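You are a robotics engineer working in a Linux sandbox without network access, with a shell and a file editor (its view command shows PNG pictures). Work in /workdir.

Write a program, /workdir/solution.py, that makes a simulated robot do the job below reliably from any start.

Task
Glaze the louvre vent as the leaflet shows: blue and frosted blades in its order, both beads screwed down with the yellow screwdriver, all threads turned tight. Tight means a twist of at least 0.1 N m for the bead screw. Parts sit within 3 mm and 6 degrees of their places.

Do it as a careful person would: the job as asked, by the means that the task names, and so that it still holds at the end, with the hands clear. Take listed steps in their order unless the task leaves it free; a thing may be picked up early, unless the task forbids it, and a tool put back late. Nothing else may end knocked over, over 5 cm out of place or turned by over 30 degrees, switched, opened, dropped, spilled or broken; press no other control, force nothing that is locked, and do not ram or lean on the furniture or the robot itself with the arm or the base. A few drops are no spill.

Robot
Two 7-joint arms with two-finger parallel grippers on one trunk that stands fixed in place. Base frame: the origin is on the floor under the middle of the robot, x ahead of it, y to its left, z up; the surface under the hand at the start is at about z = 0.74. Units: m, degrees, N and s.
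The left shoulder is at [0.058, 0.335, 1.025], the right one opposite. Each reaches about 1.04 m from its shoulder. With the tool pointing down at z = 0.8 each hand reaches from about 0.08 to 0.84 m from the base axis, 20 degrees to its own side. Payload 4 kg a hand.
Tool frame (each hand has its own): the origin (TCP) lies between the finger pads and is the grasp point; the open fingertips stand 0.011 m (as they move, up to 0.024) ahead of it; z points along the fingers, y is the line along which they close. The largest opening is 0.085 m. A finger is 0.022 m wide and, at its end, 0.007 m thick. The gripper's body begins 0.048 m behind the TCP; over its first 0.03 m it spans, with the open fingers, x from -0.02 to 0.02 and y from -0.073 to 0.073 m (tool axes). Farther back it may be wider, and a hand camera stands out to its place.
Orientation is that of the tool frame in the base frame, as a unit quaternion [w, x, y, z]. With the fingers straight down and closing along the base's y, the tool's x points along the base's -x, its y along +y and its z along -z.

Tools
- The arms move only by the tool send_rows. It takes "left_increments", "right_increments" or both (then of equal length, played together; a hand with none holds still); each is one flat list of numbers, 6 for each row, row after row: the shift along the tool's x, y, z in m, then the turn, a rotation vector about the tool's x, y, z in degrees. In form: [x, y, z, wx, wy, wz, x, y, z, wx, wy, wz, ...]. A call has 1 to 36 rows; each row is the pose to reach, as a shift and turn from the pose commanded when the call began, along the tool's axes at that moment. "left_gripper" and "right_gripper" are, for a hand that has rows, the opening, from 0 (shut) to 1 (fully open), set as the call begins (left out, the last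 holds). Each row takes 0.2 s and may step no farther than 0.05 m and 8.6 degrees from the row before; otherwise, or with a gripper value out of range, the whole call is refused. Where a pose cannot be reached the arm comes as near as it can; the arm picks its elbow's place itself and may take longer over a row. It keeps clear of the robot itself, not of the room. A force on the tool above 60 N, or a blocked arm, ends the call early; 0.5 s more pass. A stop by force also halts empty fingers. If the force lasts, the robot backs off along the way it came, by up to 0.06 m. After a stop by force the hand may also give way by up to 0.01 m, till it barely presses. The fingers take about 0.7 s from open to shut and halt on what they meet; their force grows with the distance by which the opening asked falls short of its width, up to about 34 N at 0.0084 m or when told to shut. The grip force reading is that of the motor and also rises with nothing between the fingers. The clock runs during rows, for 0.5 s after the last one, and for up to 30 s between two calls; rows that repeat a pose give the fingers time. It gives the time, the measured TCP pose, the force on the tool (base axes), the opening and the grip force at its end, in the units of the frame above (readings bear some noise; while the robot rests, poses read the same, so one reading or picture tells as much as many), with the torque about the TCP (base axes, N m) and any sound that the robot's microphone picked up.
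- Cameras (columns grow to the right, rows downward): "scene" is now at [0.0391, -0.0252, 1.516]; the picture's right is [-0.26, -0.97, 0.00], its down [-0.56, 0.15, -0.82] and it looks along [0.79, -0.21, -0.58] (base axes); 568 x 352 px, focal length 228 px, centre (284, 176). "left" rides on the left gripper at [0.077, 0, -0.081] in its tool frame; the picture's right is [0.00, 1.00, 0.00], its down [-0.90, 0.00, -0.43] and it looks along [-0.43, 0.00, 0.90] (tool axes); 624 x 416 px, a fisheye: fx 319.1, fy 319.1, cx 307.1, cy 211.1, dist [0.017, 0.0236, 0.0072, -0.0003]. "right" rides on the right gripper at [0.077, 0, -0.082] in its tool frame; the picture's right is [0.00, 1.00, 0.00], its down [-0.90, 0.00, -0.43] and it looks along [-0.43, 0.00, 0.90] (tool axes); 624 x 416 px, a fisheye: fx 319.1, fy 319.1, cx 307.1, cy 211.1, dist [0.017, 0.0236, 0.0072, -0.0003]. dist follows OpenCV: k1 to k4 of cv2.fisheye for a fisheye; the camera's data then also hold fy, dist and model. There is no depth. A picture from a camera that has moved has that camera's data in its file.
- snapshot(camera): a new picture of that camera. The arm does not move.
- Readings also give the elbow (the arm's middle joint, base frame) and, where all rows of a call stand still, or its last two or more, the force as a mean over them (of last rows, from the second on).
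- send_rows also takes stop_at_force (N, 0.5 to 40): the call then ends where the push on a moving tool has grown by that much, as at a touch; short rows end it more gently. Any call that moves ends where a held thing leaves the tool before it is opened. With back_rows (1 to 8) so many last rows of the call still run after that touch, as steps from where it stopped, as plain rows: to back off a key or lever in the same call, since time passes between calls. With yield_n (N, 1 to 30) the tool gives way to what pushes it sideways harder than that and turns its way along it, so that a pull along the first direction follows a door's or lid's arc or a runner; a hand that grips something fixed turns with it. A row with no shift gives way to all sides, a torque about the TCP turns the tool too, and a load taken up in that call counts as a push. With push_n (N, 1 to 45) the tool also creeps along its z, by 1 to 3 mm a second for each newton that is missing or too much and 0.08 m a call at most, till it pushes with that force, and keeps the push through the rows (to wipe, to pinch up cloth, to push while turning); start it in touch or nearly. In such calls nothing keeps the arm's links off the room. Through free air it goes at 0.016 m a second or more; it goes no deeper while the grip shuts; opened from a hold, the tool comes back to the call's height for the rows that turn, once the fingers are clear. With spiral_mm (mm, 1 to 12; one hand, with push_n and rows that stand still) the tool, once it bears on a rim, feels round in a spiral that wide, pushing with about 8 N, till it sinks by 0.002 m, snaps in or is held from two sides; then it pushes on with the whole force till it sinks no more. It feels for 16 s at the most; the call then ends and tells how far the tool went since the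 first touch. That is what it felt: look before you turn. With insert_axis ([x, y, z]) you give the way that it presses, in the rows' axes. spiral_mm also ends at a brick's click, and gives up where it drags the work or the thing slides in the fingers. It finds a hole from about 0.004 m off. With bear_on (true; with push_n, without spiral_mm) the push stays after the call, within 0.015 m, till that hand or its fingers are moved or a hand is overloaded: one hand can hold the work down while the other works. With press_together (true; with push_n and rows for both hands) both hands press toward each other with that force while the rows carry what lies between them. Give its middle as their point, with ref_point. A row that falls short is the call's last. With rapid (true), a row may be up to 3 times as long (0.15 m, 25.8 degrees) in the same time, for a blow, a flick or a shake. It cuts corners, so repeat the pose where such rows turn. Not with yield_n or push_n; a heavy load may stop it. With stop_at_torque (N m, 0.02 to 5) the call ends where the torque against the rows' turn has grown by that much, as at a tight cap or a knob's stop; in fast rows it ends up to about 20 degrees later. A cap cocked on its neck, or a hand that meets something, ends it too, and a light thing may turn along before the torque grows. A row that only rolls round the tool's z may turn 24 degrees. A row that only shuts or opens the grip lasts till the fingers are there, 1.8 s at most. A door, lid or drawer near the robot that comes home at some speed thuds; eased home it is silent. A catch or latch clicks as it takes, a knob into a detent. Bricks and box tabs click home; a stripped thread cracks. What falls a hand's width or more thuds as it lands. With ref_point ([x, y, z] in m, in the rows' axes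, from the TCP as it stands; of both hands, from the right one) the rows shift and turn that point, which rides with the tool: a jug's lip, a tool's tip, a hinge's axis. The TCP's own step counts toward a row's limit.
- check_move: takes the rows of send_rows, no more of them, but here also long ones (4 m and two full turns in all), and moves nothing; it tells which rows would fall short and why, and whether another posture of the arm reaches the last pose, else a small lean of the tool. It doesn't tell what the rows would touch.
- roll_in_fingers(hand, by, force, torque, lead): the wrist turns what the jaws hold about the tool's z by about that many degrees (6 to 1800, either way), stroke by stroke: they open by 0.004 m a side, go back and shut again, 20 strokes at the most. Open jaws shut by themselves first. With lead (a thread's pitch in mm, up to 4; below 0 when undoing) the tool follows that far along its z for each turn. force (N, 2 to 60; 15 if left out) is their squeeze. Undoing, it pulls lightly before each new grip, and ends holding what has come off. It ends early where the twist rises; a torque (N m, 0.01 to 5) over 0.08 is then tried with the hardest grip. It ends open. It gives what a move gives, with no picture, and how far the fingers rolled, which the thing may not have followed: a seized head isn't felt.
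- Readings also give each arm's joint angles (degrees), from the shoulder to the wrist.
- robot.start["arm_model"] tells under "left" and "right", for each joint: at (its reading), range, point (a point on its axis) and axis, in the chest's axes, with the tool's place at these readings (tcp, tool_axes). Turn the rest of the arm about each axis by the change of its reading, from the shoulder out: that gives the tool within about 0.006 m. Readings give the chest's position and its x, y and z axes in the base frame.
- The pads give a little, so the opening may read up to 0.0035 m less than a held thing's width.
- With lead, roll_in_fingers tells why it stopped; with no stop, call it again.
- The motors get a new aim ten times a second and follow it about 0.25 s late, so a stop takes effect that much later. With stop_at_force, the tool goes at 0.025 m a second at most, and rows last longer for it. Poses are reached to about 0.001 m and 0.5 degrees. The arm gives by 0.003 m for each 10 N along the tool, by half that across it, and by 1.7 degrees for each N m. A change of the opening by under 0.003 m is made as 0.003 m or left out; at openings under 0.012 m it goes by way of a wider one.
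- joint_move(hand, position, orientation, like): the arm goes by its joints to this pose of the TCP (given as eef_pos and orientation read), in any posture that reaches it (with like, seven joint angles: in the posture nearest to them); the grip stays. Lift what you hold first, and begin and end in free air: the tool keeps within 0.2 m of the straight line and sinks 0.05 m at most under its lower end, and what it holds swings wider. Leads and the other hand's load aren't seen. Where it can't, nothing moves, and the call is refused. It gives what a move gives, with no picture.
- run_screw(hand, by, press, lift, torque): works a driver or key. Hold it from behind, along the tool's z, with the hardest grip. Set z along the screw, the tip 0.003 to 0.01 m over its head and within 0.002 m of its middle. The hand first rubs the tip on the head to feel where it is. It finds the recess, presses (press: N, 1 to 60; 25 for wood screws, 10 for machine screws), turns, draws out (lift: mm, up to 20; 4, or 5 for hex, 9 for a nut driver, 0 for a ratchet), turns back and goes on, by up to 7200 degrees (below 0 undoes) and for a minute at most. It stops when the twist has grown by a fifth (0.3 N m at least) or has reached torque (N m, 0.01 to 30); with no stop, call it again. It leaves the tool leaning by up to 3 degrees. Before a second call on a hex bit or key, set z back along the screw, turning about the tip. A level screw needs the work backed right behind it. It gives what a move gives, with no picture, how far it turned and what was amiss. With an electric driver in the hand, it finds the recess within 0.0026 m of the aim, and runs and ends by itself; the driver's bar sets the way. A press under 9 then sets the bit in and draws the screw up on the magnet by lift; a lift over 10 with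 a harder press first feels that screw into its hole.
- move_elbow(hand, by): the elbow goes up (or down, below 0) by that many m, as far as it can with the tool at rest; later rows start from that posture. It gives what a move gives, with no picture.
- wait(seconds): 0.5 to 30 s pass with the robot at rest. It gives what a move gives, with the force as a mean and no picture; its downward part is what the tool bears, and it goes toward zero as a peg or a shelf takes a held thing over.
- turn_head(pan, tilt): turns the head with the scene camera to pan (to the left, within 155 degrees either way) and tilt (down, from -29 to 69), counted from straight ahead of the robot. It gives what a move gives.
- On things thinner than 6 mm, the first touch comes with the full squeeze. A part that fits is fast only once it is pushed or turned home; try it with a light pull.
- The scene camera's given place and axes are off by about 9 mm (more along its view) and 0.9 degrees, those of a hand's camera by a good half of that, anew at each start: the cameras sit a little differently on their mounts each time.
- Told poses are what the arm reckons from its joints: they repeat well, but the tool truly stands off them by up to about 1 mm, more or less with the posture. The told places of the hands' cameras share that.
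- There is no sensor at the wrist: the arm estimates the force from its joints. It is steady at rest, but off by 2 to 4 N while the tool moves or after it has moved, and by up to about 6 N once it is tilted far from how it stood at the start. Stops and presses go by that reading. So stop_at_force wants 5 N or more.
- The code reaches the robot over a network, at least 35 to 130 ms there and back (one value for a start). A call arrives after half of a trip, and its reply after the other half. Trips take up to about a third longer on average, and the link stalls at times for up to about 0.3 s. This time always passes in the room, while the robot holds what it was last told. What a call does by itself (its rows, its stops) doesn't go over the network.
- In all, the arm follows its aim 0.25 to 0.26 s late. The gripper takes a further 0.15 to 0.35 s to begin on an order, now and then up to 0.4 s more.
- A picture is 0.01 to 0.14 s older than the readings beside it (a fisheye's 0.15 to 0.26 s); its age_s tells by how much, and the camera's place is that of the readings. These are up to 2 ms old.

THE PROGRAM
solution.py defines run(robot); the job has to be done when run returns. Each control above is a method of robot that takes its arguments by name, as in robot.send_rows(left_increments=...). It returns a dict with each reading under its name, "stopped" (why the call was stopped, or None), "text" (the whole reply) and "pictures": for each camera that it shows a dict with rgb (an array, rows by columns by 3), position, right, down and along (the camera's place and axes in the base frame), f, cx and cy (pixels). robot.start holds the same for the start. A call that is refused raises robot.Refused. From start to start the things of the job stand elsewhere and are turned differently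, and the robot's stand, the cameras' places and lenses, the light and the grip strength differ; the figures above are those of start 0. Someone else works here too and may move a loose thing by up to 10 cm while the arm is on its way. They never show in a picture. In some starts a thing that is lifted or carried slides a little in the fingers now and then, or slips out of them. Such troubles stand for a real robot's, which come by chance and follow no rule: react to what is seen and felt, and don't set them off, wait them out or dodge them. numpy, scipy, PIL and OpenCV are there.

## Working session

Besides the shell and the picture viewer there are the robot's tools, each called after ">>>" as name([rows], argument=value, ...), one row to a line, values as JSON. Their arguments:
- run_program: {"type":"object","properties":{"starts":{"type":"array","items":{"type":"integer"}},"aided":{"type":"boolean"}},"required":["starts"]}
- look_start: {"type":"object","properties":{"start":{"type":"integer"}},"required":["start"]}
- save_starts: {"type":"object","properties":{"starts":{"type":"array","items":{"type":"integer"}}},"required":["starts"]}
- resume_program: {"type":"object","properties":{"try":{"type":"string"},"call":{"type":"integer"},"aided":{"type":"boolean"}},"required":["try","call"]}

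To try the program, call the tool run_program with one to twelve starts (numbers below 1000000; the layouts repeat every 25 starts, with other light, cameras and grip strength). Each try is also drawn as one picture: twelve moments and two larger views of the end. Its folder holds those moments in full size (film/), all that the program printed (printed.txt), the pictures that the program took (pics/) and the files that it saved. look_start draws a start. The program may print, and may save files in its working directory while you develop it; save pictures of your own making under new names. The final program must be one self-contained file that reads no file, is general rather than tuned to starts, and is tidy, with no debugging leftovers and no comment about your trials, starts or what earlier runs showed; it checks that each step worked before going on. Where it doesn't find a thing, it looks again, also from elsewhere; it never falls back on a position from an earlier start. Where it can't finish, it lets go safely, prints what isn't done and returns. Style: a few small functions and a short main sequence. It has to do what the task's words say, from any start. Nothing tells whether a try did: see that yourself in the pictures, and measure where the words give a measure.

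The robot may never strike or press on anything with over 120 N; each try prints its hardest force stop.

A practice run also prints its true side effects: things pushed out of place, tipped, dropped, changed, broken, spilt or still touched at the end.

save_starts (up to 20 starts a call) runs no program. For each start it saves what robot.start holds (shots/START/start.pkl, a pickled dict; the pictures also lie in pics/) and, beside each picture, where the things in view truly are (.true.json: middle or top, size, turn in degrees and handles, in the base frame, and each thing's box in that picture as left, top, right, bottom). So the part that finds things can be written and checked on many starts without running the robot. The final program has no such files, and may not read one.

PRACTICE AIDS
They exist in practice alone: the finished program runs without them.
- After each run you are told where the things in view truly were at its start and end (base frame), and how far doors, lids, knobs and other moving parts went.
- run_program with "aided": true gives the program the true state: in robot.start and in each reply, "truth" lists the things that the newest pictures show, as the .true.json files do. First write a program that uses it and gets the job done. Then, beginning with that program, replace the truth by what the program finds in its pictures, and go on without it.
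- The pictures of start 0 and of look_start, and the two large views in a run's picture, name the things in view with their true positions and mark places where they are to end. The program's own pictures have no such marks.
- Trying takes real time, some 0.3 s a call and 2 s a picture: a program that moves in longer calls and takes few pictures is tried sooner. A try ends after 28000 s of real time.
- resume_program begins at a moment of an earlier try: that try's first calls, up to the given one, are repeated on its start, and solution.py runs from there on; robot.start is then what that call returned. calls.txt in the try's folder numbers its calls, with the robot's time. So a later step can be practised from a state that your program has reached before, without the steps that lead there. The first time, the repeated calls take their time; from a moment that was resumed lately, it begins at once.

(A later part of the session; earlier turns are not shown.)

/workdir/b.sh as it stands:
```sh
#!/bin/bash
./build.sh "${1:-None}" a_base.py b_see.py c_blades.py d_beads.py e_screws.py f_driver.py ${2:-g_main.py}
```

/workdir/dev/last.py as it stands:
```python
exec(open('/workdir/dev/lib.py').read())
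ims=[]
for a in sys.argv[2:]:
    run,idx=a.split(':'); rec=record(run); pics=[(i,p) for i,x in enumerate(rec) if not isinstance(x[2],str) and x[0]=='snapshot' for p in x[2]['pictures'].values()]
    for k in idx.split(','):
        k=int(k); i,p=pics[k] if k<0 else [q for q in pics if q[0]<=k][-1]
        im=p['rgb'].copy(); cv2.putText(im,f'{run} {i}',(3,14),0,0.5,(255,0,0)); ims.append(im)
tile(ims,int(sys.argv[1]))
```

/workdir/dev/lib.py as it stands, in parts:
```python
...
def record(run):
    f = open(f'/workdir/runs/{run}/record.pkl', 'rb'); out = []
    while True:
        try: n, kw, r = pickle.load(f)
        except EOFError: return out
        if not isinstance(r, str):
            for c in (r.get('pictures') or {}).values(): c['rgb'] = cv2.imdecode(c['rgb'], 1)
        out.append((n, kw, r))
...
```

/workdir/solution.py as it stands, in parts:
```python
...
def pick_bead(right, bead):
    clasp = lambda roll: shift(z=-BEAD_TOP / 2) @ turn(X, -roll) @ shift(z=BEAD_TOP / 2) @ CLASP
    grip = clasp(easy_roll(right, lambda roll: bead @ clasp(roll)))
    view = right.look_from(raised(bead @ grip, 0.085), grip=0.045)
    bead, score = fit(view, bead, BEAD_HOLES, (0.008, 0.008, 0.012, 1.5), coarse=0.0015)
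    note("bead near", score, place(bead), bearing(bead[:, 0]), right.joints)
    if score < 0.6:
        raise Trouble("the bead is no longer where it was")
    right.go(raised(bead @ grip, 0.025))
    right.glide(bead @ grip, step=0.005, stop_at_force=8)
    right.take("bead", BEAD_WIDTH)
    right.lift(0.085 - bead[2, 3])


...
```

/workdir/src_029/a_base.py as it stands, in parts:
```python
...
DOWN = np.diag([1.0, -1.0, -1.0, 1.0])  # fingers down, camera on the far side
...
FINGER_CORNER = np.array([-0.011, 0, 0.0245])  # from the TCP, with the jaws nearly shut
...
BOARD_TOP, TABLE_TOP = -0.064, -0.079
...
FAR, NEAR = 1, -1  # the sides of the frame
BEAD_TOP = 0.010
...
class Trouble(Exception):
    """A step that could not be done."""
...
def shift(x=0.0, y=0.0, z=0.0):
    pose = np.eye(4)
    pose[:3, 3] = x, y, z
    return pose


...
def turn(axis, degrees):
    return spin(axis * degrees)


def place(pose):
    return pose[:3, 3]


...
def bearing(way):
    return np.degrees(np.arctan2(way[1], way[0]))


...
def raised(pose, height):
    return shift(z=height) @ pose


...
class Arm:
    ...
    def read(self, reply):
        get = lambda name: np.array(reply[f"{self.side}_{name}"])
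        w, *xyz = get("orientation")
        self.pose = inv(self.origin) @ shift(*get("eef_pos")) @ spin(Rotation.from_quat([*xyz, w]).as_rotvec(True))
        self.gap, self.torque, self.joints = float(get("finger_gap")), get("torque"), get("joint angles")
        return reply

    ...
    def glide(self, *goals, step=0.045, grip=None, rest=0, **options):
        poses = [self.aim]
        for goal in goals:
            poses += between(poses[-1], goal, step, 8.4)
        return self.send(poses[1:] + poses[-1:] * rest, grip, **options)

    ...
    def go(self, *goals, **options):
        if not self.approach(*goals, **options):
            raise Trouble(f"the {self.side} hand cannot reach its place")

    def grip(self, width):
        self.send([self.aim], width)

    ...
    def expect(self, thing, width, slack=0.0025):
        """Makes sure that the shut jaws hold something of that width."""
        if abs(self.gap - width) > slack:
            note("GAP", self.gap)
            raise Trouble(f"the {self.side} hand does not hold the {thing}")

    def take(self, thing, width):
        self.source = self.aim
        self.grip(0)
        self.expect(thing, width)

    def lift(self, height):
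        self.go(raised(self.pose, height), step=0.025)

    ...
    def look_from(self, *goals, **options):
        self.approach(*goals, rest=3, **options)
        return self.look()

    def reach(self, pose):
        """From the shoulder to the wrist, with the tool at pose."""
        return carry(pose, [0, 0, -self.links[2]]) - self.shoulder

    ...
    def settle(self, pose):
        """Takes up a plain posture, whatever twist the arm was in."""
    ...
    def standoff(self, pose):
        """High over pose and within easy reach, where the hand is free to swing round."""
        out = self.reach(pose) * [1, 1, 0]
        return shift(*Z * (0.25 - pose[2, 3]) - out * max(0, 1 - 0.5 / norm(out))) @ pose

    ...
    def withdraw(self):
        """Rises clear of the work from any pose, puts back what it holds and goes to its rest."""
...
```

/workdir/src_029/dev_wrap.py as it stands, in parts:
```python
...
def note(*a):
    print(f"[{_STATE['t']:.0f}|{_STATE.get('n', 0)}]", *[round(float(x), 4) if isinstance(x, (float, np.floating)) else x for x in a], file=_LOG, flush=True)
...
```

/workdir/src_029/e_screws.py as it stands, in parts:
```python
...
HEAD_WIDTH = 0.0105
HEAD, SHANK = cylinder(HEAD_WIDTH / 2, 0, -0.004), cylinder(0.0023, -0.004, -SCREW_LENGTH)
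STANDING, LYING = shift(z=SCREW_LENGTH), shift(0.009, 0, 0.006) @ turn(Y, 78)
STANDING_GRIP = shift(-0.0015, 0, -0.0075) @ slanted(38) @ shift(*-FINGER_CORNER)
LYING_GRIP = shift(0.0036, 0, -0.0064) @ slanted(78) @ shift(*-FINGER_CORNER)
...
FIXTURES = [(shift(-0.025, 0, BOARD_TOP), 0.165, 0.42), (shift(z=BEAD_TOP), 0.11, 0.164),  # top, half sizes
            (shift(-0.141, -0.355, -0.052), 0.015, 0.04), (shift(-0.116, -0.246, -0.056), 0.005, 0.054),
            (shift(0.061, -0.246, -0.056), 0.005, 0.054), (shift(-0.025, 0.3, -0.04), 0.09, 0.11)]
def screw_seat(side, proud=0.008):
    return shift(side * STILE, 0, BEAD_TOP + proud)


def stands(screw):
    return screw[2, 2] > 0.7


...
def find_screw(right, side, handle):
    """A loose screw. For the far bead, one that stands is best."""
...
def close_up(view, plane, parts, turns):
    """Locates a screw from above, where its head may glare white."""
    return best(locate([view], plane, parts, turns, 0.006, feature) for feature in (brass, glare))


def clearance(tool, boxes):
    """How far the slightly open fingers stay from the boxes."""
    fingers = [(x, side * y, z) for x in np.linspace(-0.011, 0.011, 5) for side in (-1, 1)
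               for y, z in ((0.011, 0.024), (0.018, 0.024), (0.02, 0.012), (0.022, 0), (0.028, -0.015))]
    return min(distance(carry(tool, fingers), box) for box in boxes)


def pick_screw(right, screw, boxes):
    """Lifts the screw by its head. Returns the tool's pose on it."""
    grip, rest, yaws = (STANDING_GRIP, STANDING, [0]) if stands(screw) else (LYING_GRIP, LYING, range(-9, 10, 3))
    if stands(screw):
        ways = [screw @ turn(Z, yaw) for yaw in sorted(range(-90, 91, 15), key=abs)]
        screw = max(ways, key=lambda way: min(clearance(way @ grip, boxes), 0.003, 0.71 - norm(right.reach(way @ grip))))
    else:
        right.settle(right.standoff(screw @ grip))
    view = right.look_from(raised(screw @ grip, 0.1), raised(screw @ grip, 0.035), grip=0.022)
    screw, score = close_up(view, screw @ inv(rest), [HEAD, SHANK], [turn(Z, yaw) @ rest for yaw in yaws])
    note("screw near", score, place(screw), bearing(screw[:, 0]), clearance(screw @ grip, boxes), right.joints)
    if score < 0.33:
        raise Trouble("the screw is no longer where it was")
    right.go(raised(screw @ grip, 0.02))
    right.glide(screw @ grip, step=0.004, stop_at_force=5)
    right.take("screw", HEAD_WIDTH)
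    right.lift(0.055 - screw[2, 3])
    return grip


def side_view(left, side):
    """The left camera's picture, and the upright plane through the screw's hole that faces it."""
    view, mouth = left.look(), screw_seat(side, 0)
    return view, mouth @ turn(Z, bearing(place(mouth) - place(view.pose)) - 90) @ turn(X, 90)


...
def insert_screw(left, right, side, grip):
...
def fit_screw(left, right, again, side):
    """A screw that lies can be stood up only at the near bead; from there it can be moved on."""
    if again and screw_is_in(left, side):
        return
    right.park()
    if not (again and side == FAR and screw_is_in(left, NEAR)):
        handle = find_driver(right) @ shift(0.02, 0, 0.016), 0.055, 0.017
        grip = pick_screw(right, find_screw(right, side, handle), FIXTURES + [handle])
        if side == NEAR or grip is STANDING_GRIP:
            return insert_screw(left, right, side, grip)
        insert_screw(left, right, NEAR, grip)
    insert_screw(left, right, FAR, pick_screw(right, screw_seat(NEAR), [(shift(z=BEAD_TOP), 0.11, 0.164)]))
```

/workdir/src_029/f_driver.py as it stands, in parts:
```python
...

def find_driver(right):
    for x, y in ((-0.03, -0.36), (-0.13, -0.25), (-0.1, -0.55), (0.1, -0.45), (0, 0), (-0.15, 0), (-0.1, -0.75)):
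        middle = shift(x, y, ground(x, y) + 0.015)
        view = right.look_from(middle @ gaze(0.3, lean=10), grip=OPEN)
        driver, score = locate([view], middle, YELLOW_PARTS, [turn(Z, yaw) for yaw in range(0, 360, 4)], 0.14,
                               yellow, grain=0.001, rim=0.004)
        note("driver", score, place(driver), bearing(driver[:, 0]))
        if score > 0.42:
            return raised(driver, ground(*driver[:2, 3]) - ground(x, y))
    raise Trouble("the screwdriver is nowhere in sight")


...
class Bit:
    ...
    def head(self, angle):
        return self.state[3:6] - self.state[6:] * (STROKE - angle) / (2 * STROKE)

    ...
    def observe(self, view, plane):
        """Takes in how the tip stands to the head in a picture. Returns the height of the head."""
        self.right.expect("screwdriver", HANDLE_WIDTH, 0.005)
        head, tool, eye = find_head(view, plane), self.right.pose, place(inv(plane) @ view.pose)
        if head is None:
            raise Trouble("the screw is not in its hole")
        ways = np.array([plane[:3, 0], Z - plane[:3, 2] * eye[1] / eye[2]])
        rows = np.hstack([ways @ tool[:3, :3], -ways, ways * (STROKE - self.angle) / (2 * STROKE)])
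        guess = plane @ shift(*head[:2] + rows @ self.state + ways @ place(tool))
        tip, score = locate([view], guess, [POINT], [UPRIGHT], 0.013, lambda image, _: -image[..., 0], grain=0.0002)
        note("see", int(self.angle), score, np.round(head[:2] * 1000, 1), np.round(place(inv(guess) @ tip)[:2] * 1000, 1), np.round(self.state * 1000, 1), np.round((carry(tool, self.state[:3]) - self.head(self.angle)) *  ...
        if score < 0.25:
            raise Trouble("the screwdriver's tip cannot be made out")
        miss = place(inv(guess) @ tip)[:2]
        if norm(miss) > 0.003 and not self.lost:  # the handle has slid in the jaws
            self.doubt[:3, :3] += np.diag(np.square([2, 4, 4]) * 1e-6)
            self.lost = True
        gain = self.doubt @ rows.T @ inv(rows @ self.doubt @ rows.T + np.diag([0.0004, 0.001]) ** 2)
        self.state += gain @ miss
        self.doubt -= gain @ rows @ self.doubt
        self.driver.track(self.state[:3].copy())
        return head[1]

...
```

```bash
cd /workdir; python - <<'EOF'
def edit(p,*pairs):
    s=open(p).read()
    for a,b in pairs:
        assert s.count(a)==1,(p,a,s.count(a)); s=s.replace(a,b)
    open(p,'w').write(s)
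edit('src/f_driver.py',("lambda image, _: -image[..., 0]","darkness"),
('''def find_driver(right):''','''def darkness(image, grain):
    return -image.max(axis=-1)


def find_driver(right):'''))
s=open('src/e_screws.py').read()
edit('src/e_screws.py',
("((0.011, 0.024), (0.018, 0.024), (0.02, 0.012), (0.022, 0), (0.028, -0.015))","((0.011, 0.024), (0.018, 0.024), (0.02, 0.012), (0.022, 0), (0.028, -0.015), (0.04, -0.04))"),
(s[s.index('def pick_screw'):s.index('def side_view')],'''def pick_screw(right, screw, grip, opening=0.022, slack=0.0025):
    """Has a close look at the screw and lifts it with the tool at grip."""
    rest, yaws = (STANDING, [0]) if stands(screw) else (LYING, range(-9, 10, 3))
    if not stands(screw):
        right.settle(right.standoff(screw @ grip))
    view = right.look_from(raised(screw @ grip, 0.1), raised(screw @ grip, 0.035), grip=opening)
    screw, score = close_up(view, screw @ inv(rest), [HEAD, SHANK], [turn(Z, yaw) @ rest for yaw in yaws])
    note("screw near", score, place(screw), bearing(screw[:, 0]), right.joints)
    if score < 0.33:
        raise Trouble("the screw is no longer where it was")
    right.glide(raised(screw @ grip, 0.02), screw @ grip, step=0.004, stop_at_force=5)
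    right.take("screw", HEAD_WIDTH, slack)
    right.lift(0.055 - screw[2, 3])


def pick_standing(right, screw, boxes):
    """Comes from the side that leaves most room."""
    room = lambda way: min(clearance(way @ STANDING_GRIP, boxes), 0.003, 0.71 - norm(right.reach(way @ STANDING_GRIP)))
    pick_screw(right, max((screw @ turn(Z, yaw) for yaw in sorted(range(-90, 91, 15), key=abs)), key=room), STANDING_GRIP)


def move_into_open(right, screw, boxes):
    """Takes a screw that lies too near something in whichever way the fingers fit, and lays it where the beads were."""
    middle, pinch = shift(*place(screw @ inv(LYING))), shift(z=0.0016 + FINGER_CORNER[2]) @ DOWN
    ways = [middle @ turn(Z, yaw) @ shift(x) @ pinch for x in (0, -0.007, 0.007) for yaw in sorted(range(-90, 91, 15), key=abs)]
    tool = max(ways, key=lambda way: min(clearance(raised(way, 0.004), boxes), 0.004))
    note("pinch", place(tool), bearing(tool[:, 0]), clearance(raised(tool, 0.004), boxes))
    pick_screw(right, screw, inv(screw) @ tool, 0.026, 0.009)
    right.source = shift(-0.05, -0.26, BOARD_TOP) @ pinch
    right.withdraw()


def fetch_screw(right, side):
    """Lifts a loose screw by its head. Returns the tool's pose on it."""
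    handle = find_driver(right) @ shift(0.02, 0, 0.016), 0.055, 0.017
    screw, boxes = find_screw(right, side, handle), FIXTURES + [handle]
    note("room", clearance(screw @ LYING_GRIP, boxes))
    if not stands(screw) and clearance(screw @ LYING_GRIP, boxes) < -0.001:
        move_into_open(right, screw, boxes)
        return fetch_screw(right, side)
    if stands(screw):
        pick_standing(right, screw, boxes)
        return STANDING_GRIP
    pick_screw(right, screw, LYING_GRIP)
    return LYING_GRIP


'''),
(s[s.index("        handle = find_driver(right) @ shift(0.02, 0, 0.016), 0.055, 0.017\n        grip"):],'''        grip = fetch_screw(right, side)
        if side == NEAR or grip is STANDING_GRIP:
            return insert_screw(left, right, side, grip)
        insert_screw(left, right, NEAR, grip)
    pick_standing(right, screw_seat(NEAR), [(shift(z=BEAD_TOP), 0.11, 0.164)])
    insert_screw(left, right, FAR, STANDING_GRIP)


'''))
edit('src/a_base.py',('''    def take(self, thing, width):
        self.source = self.aim
        self.grip(0)
        self.expect(thing, width)
''','''    def take(self, thing, width, slack=0.0025):
        self.source = self.aim
        self.grip(0)
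        self.expect(thing, width, slack)
'''))
EOF
grep -n "^27[3-9] \|^ *27[3-9][ :]" runs/029_start77/calls.txt | cut -c1-120 | head; sed -n 1,3p runs/029_start77/calls.txt | cut -c1-200; cat src/t_flip.py | head -30; grep -c REFUSED runs/029_start77/notes.txt
```

```text
273:273 451.3 s snapshot
274:274 455.0 s send_rows
275:275 455.1 s snapshot
276:276 456.5 s send_rows
277:277 458.0 s joint_move
278:278 461.3 s send_rows
279:279 463.8 s joint_move
1 8.2 s joint_move
2 19.2 s joint_move
3 20.9 s send_rows
# ---------------------------------------------------------------- the job

def survey(left, right, again):
    """Finds the frame, checks both hand cameras against it and returns the leaflet's order."""
    left.settle(inv(left.origin) @ shift(0.56, 0.2, 1.04) @ slanted(30))
    right.settle(inv(right.origin) @ shift(0.56, -0.22, 1.06) @ slanted(35))
    right.rebase(find_frame(right, inv(right.origin) @ shift(0.72, 0, TABLE_HEIGHT - TABLE_TOP)))
    left.rebase(inv(left.origin) @ right.origin)
    left.park()
    calibrate(right)
    order = read_leaflet(right)
    right.park()
    calibrate(left)
    left.park()
    return order


def persist(left, right, name, step, *details):
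    """Does one step; after any trouble it clears the hands away and starts the step afresh."""
    for attempt in range(6):
        try:
            if attempt and step is not survey:
                left.withdraw()
                right.withdraw()
            return step(left, right, attempt > 0, *details)
        except (Trouble, right.robot.Refused) as trouble:
            print(f"{name}: {str(trouble)[:70]}")
            note("TROUBLE", name, trouble)
    raise Trouble(name)

0
```

```bash
cd /workdir; python - <<'EOF'
def edit(p,*pairs):
    s=open(p).read()
    for a,b in pairs:
        assert s.count(a)==1,(p,a,s.count(a)); s=s.replace(a,b)
    open(p,'w').write(s)
edit('src/e_screws.py',("        return fetch_screw(right, side)\n","        screw = find_screw(right, side, handle)\n"),
("    right.glide(raised(screw @ grip, 0.02), screw @ grip, step=0.004, stop_at_force=5)\n","    right.go(raised(screw @ grip, 0.02))\n    right.glide(screw @ grip, step=0.004, stop_at_force=5)\n"))
EOF
./b.sh "('029_start77', 275)"
```

```text
(no output)
```

>>> resume_program(try="029_start77", call=275)

```text
start 77: the program ran to its end; ended at 1215 s after 446 calls; force stops 0; side effects: none; picture: runs/030_start77/film.png
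truly, at the start (base frame, m): blue blade middle [0.695, 0.246, 0.79], turned -90.0 degrees; frosted blade middle [0.695, 0.21, 0.79], turned -90.0 degrees; frosted blade middle [0.695, 0.318, 0.79], turned -90.0 degrees; blue blade middle [0.695, 0.282, 0.79], turned -90.0 degrees; frosted blade middle [0.695, 0.39, 0.79], turned -90.0 degrees; blue blade middle [0.695, 0.354, 0.79], turned -90.0 degrees; glazing bead middle [0.695, -0.215, 0.768], turned 0.0 degrees; glazing bead middle [0.695, -0.275, 0.768], turned 0.0 degrees; bead screw middle [0.682, -0.417, 0.764], turned -44.0 degrees; bead screw middle [0.612, -0.398, 0.764], turned -1.0 degrees; louvre frame middle [0.72, 0.0, 0.79], turned -90.0 degrees; louvre job board middle [0.695, 0.0, 0.755], turned -90.0 degrees; cross screwdriver middle [0.74, -0.36, 0.77], turned 0.0 degrees
truly, at the end (base frame, m): blue blade middle [0.721, 0.099, 0.789], turned 90.0 degrees; frosted blade middle [0.721, 0.059, 0.789], turned 90.0 degrees; frosted blade middle [0.721, 0.019, 0.789], turned 90.0 degrees; blue blade middle [0.721, -0.021, 0.789], turned 90.0 degrees; frosted blade middle [0.721, -0.061, 0.789], turned 90.0 degrees; blue blade middle [0.721, -0.101, 0.789], turned 90.0 degrees; glazing bead middle [0.803, -0.001, 0.824], turned 90.0 degrees; glazing bead middle [0.638, 0.0, 0.824], turned 90.0 degrees; bead screw middle [0.803, -0.001, 0.824], turned -110.0 degrees; bead screw middle [0.639, 0.0, 0.824], turned 166.0 degrees; cross screwdriver middle [0.745, -0.358, 0.77], turned -7.0 degrees; louvre frame middle [0.721, 0.0, 0.79], turned -90.0 degrees; louvre job board middle [0.695, 0.0, 0.755], turned -90.0 degrees
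near screw: the screw is no longer where it was
```

```bash
cd /workdir; sed -n '/TROUBLE near screw/,/upright/p' runs/030_start77/notes.txt | cut -c1-200; python - <<'EOF'
exec(open('/workdir/dev/lib.py').read())
rec=record('030_start77')
for i,(n,kw,r) in enumerate(rec):
    if 312<=i<=330 and not isinstance(r,str): print(i,n,kw.get('right_gripper'),np.round(r.get('right_eef_pos',0),4),r.get('right_finger_gap'),r.get('right_contact_force'),(r.get('stopped') or '')[:40])
EOF
```

```text
[455|275] TROUBLE near screw the screw is no longer where it was
[496|281] head 0.0312 [-0.006   0.0038 -0.    ]
[496|281] screw in None
[505|287] driver 0.6379 [-0.048 -0.359 -0.049] 0.0
[512|293] screw [-0.0108 -0.0666 -0.056 ] [0.13, 0.12] [-0.0119 -0.0651 -0.058 ] [ 0.9633 -0.1699  0.2079]
[524|303] screw [ 0.003  -0.3711 -0.056 ] [0.23, 0.22] [ 0.0007 -0.3511 -0.046 ] [0. 0. 1.]
[529|307] screw [ 0.0077 -0.3531 -0.056 ] [0.25, 0.22] [ 0.0127 -0.3511 -0.046 ] [0. 0. 1.]
[536|313] screw [-0.0663 -0.3886 -0.056 ] [0.68, 0.38] [-0.0598 -0.3843 -0.058 ] [0.8471 0.4891 0.2079]
[536|313] room -0.0168
[536|313] pinch [-0.0676 -0.3958 -0.0379] 90.0 0.0061
[545|316] screw near 0.4989 [-0.0598 -0.3852 -0.058 ] 30.0 [-24.7  57.6 -39.7  69.5  36.5  65.2  73.2]
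[566|325] STOP stopped in row 7 (right hand): the force on the tool changed by as much as was asked; the commanded pose now l
[579|334] screw [-0.033  -0.2569 -0.056 ] [0.7, 0.35] [-0.0242 -0.2589 -0.058 ] [0.9781 0.     0.2079]
[587|337] screw near 0.7564 [-0.0255 -0.2591 -0.058 ] -3.0 [ -7.2  62.7 -36.4  54.5  34.1  71.7 -23.8]
[608|346] aim right 0.9673 [-0.0823  0.0008  0.01  ] 0.7274 [ 0.0013 -0.0005  0.    ] [ 24.8  67.2 -35.3 120.7 -32.6 -97.9  25.5]
[612|349] aim left 0.961 [-0.0816  0.      0.0093] 0.4947 [-0.0808  0.      0.0188] [   4.2   50.7   10.5  114.6 -109.7   73.9   80.8]
[615|351] screw down [ 0.0001 -0.0001 -0.0078] 0.0108
[619|355] screw in [-0.0004  0.0068  0.    ]
[635|361] driver 0.651 [-0.046 -0.35  -0.049] -8.0
[648|364] driver near 0.4847 [-0.0451 -0.3506 -0.049 ] -7.0 [-18.6  56.1 -40.7  60.5  34.3  74.4 154.1]
[663|371] upright [-30.4  49.  -45.  126.9   6.  -72.5  30.5]
312 send_rows None [ 0.589  -0.4205  0.8585] 0.0848 [-1.3, -0.3, -0.3] 
313 snapshot None 0 None None 
314 joint_move None [ 0.5571 -0.3863  1.0694] 0.0848 [0.4, -0.5, 0.7] 
315 send_rows 0.30588235294117644 [ 0.6509 -0.3969  0.8153] 0.0264 [-0.8, 0.1, -0.2] 
316 snapshot None 0 None None 
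317 send_rows None [ 0.6524 -0.3981  0.8016] 0.0264 [-0.7, -1.0, -0.1] 
318 send_rows None [ 0.6521 -0.3973  0.7812] 0.0264 [-0.5, 0.3, -0.8] 
319 send_rows 0.0 [ 0.652  -0.3973  0.7811] 0.0048 [-0.3, -0.3, -0.9] 
320 send_rows None [ 0.6514 -0.3975  0.8945] 0.0048 [-0.3, -0.9, -1.2] 
321 send_rows None [ 0.556  -0.3881  1.0684] 0.0048 [-0.7, -0.1, 0.0] 
322 joint_move None [ 0.64   -0.3003  1.0696] 0.0048 [0.2, -0.9, -0.8] 
323 joint_move None [ 0.5554 -0.275   1.0697] 0.0048 [-0.6, -0.8, 0.1] 
324 send_rows None [ 0.672  -0.2595  0.8008] 0.0048 [0.6, -0.2, -1.0] 
325 send_rows None [ 0.6712 -0.2593  0.7793] 0.0044 [-1.0, 0.2, -0.3] stopped in row 7 (right hand): the force
326 send_rows 0.24 [ 0.6712 -0.2593  0.7793] 0.02 [-0.8, 0.3, -1.0] 
327 send_rows None [ 0.5579 -0.2757  1.0688] 0.02 [1.0, -0.5, -1.0] 
328 joint_move None [ 0.6399 -0.3006  0.9791] 0.02 [-0.5, 0.0, 0.4] 
329 send_rows 1.0 [ 0.5258 -0.1307  0.8734] 0.0852 [-0.5, 0.1, -1.2] 
330 snapshot None 0 None None 
```

```bash
cd /workdir; ./b.sh "('028_start71', 283)"
```

```text
(no output)
```

>>> resume_program(try="028_start71", call=283)

```text
start 71: the program ran to its end; ended at 466 s after 0 calls; force stops 0; side effects: none; picture: runs/031_start71/film.png
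truly, at the start (base frame, m): blue blade middle [0.745, 0.196, 0.79], turned -90.0 degrees; frosted blade middle [0.745, 0.16, 0.79], turned -90.0 degrees; frosted blade middle [0.745, 0.268, 0.79], turned -90.0 degrees; blue blade middle [0.745, 0.232, 0.79], turned -90.0 degrees; frosted blade middle [0.745, 0.34, 0.79], turned -90.0 degrees; blue blade middle [0.745, 0.304, 0.79], turned -90.0 degrees; glazing bead middle [0.745, -0.265, 0.768], turned 0.0 degrees; glazing bead middle [0.745, -0.325, 0.768], turned 0.0 degrees; bead screw middle [0.601, -0.193, 0.764], turned -82.0 degrees; bead screw middle [0.567, -0.301, 0.744], turned -91.0 degrees; louvre frame middle [0.77, -0.05, 0.79], turned -90.0 degrees; louvre job board middle [0.745, -0.05, 0.755], turned -90.0 degrees
truly, at the end (base frame, m): blue blade middle [0.77, 0.05, 0.789], turned 90.0 degrees; frosted blade middle [0.771, 0.01, 0.789], turned 90.0 degrees; frosted blade middle [0.77, -0.03, 0.789], turned 90.0 degrees; blue blade middle [0.771, -0.07, 0.789], turned 90.0 degrees; frosted blade middle [0.77, -0.11, 0.789], turned 90.0 degrees; blue blade middle [0.771, -0.15, 0.789], turned 90.0 degrees; glazing bead middle [0.853, -0.051, 0.824], turned 90.0 degrees; glazing bead middle [0.689, -0.051, 0.824], turned 90.0 degrees; bead screw middle [0.647, -0.194, 0.759], turned -86.0 degrees; bead screw middle [0.567, -0.301, 0.744], turned -91.0 degrees; louvre frame middle [0.77, -0.05, 0.79], turned -90.0 degrees; louvre job board middle [0.745, -0.05, 0.755], turned -90.0 degrees; cross screwdriver middle [0.79, -0.41, 0.77], turned 0.0 degrees
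blade 2: stopped in row 5 (left hand): the held thing left the tool; the comman
blade 5: stopped in row 5 (left hand): the held thing left the tool; the comman
blade 6: stopped in row 5 (left hand): the held thing left the tool; the comman
EXC AssertionError((217, 'snapshot', 'send_rows'))
```

```bash
cd /workdir; sed -n '/TROUBLE far screw/,/upright/p' runs/031_start71/notes.txt | cut -c1-170 | grep -v "\[0.[01]"; tail -3 runs/031_start71/notes.txt | cut -c1-200
```

```text
AssertionError: (217, 'snapshot', 'send_rows')

[366|216] end wall 09:09:18 cpu 30.4584
```

```bash
cd /workdir; sed -i 's/raised(bead @ grip, 0.085)/raised(bead @ grip, 0.07)/' solution.py
```

```text
(no output)
```

>>> resume_program(try="028_start71", call=283)

```text
start 71: the program ran to its end; ended at 725 s after 149 calls; force stops 0; side effects: none; picture: runs/032_start71/film.png
truly, at the start (base frame, m): blue blade middle [0.745, 0.196, 0.79], turned -90.0 degrees; frosted blade middle [0.745, 0.16, 0.79], turned -90.0 degrees; frosted blade middle [0.745, 0.268, 0.79], turned -90.0 degrees; blue blade middle [0.745, 0.232, 0.79], turned -90.0 degrees; frosted blade middle [0.745, 0.34, 0.79], turned -90.0 degrees; blue blade middle [0.745, 0.304, 0.79], turned -90.0 degrees; glazing bead middle [0.745, -0.265, 0.768], turned 0.0 degrees; glazing bead middle [0.745, -0.325, 0.768], turned 0.0 degrees; bead screw middle [0.601, -0.193, 0.764], turned -82.0 degrees; bead screw middle [0.567, -0.301, 0.744], turned -91.0 degrees; louvre frame middle [0.77, -0.05, 0.79], turned -90.0 degrees; louvre job board middle [0.745, -0.05, 0.755], turned -90.0 degrees
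truly, at the end (base frame, m): blue blade middle [0.77, 0.05, 0.789], turned 90.0 degrees; frosted blade middle [0.771, 0.01, 0.789], turned 90.0 degrees; frosted blade middle [0.77, -0.03, 0.789], turned 90.0 degrees; blue blade middle [0.771, -0.07, 0.789], turned 90.0 degrees; frosted blade middle [0.77, -0.11, 0.789], turned 90.0 degrees; blue blade middle [0.771, -0.15, 0.789], turned 90.0 degrees; glazing bead middle [0.853, -0.051, 0.824], turned 90.0 degrees; glazing bead middle [0.689, -0.051, 0.824], turned 90.0 degrees; bead screw middle [0.647, -0.194, 0.759], turned -86.0 degrees; bead screw middle [0.567, -0.301, 0.744], turned -91.0 degrees; cross screwdriver middle [0.79, -0.41, 0.77], turned 0.0 degrees; louvre frame middle [0.77, -0.05, 0.79], turned -90.0 degrees; louvre job board middle [0.745, -0.05, 0.755], turned -90.0 degrees; louvre leaflet middle [1.07, -0.351, 0.873], turned -86.0 degrees
blade 2: stopped in row 5 (left hand): the held thing left the tool; the comman
blade 5: stopped in row 5 (left hand): the held thing left the tool; the comman
blade 6: stopped in row 5 (left hand): the held thing left the tool; the comman
far screw: the screw is no longer where it was
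far screw: the screw is no longer where it was
far screw: the screw is no longer where it was
far screw: the screw is no longer where it was
far screw: the screw is no longer where it was
far screw: the screw is no longer where it was
Not done: far screw, near screw, tightening the far screw, tightening the near screw, putting the screwdriver back
```

```bash
cd /workdir; sed -n '/TROUBLE far screw/,/upright/p' runs/032_start71/notes.txt | cut -c1-170 | grep -v "\[0.[01]"; tail -2 runs/032_start71/notes.txt | cut -c1-200
```

```text
[466|283] TROUBLE far screw the screw is no longer where it was
[507|289] head 0.0108 [-0.0012 -0.      0.    ]
[507|289] screw in None
[514|295] head 0.0144 [-0.006   0.0016  0.    ]
[514|295] screw in None
[521|299] driver 0.6189 [-0.048 -0.359 -0.049] 0.0
[528|305] screw [-0.2026 -0.2419 -0.056 ] [0.28, 0.67] [-0.2119 -0.2509 -0.073 ] [-0.9781  0.      0.2079]
[534|309] screw [-0.1228 -0.1427 -0.056 ] [0.54, 0.29] [-0.1153 -0.1432 -0.058 ] [0.9781 0.     0.2079]
[534|309] room -0.0111
[534|309] pinch [-0.1313 -0.1432 -0.0379] 0.0 0.0061
[542|312] screw near 0.0004 [-0.1215 -0.1478 -0.058 ] 9.0 [ -4.1  56.9 -37.4  69.5  34.2  64.5 -34.6]
[542|312] TROUBLE far screw the screw is no longer where it was
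[552|318] head 0.0149 [ 0.006   0.0042 -0.    ]
[552|318] screw in None
[560|324] head 0.0057 [-0.0048  0.0116  0.    ]
[560|324] screw in None
[565|328] driver 0.6364 [-0.048 -0.359 -0.049] 0.0
[572|334] screw [-0.2031 -0.2424 -0.056 ] [0.3, 0.67] [-0.2121 -0.2511 -0.073 ] [-0.9781  0.      0.2079]
[577|338] screw [-0.1227 -0.1433 -0.056 ] [0.55, 0.3] [-0.1152 -0.143  -0.058 ] [0.9781 0.     0.2079]
[577|338] room -0.0113
[577|338] pinch [-0.1312 -0.143  -0.0379] 0.0 0.0061
[585|341] screw near 0.0001 [-0.1198 -0.1474 -0.058 ] 9.0 [ -4.1  56.9 -37.5  69.7  34.6  64.3 -35.5]
[585|341] TROUBLE far screw the screw is no longer where it was
[596|347] screw in None
[603|353] head 0.0155 [-0.006   0.0042  0.    ]
[603|353] screw in None
[608|357] driver 0.6083 [-0.048 -0.359 -0.049] 0.0
[615|363] screw [-0.2027 -0.2422 -0.056 ] [0.29, 0.68] [-0.2117 -0.251  -0.073 ] [-0.9781  0.      0.2079]
[620|367] screw [-0.1221 -0.143  -0.056 ] [0.57, 0.3] [-0.1153 -0.1433 -0.058 ] [0.9781 0.     0.2079]
[620|367] room -0.0112
[620|367] pinch [-0.1313 -0.1433 -0.0379] 0.0 0.0061
[628|370] screw near 0.0002 [-0.1106 -0.1468 -0.058 ] -3.0 [ -4.2  57.1 -37.8  69.1  34.5  65.1 -34.8]
[628|370] TROUBLE far screw the screw is no longer where it was
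[639|376] head 0.0132 [ 0.006 -0.     0.   ]
[639|376] screw in None
[647|382] head 0.0169 [-0.006   0.0046  0.    ]
[647|382] screw in None
[652|386] driver 0.6163 [-0.048 -0.359 -0.049] 0.0
[658|392] screw [-0.2028 -0.242  -0.056 ] [0.29, 0.67] [-0.2118 -0.2508 -0.073 ] [-0.9781  0.      0.2079]
[664|396] screw [-0.1228 -0.1428 -0.056 ] [0.57, 0.31] [-0.1153 -0.143  -0.058 ] [0.9781 0.     0.2079]
[664|396] room -0.0112
[664|396] pinch [-0.1313 -0.143  -0.0379] 0.0 0.0061
[672|399] screw near 0.0002 [-0.1108 -0.1495 -0.058 ] -3.0 [ -4.   56.7 -37.1  69.8  34.3  64.  -35.1]
[672|399] TROUBLE far screw the screw is no longer where it was
[682|405] head 0.0122 [ 0.006   0.0046 -0.    ]
[682|405] screw in None
[690|411] head 0.0173 [-0.006   0.0052  0.    ]
[690|411] screw in None
[696|415] driver 0.6256 [-0.048 -0.359 -0.049] 0.0
[703|421] screw [-0.2021 -0.2421 -0.056 ] [0.29, 0.67] [-0.2119 -0.2508 -0.073 ] [-0.9781  0.      0.2079]
[709|425] screw [-0.1219 -0.143  -0.056 ] [0.58, 0.31] [-0.1152 -0.1432 -0.058 ] [0.9781 0.     0.2079]
[709|425] room -0.0113
[709|425] pinch [-0.1312 -0.1432 -0.0379] 0.0 0.0061
[717|428] screw near 0.0 [-0.1212 -0.1502 -0.058 ] -6.0 [ -4.2  57.1 -37.7  69.3  34.5  64.7 -35.2]
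[717|428] TROUBLE far screw the screw is no longer where it was
[724|432] end wall 09:15:47 cpu 48.5951
[717|428] TROUBLE far screw the screw is no longer where it was
[724|432] end wall 09:15:47 cpu 48.5951
```

```bash
cd /workdir; python dev/last.py 2 032_start71:312,309
```

```text
(no output)
```

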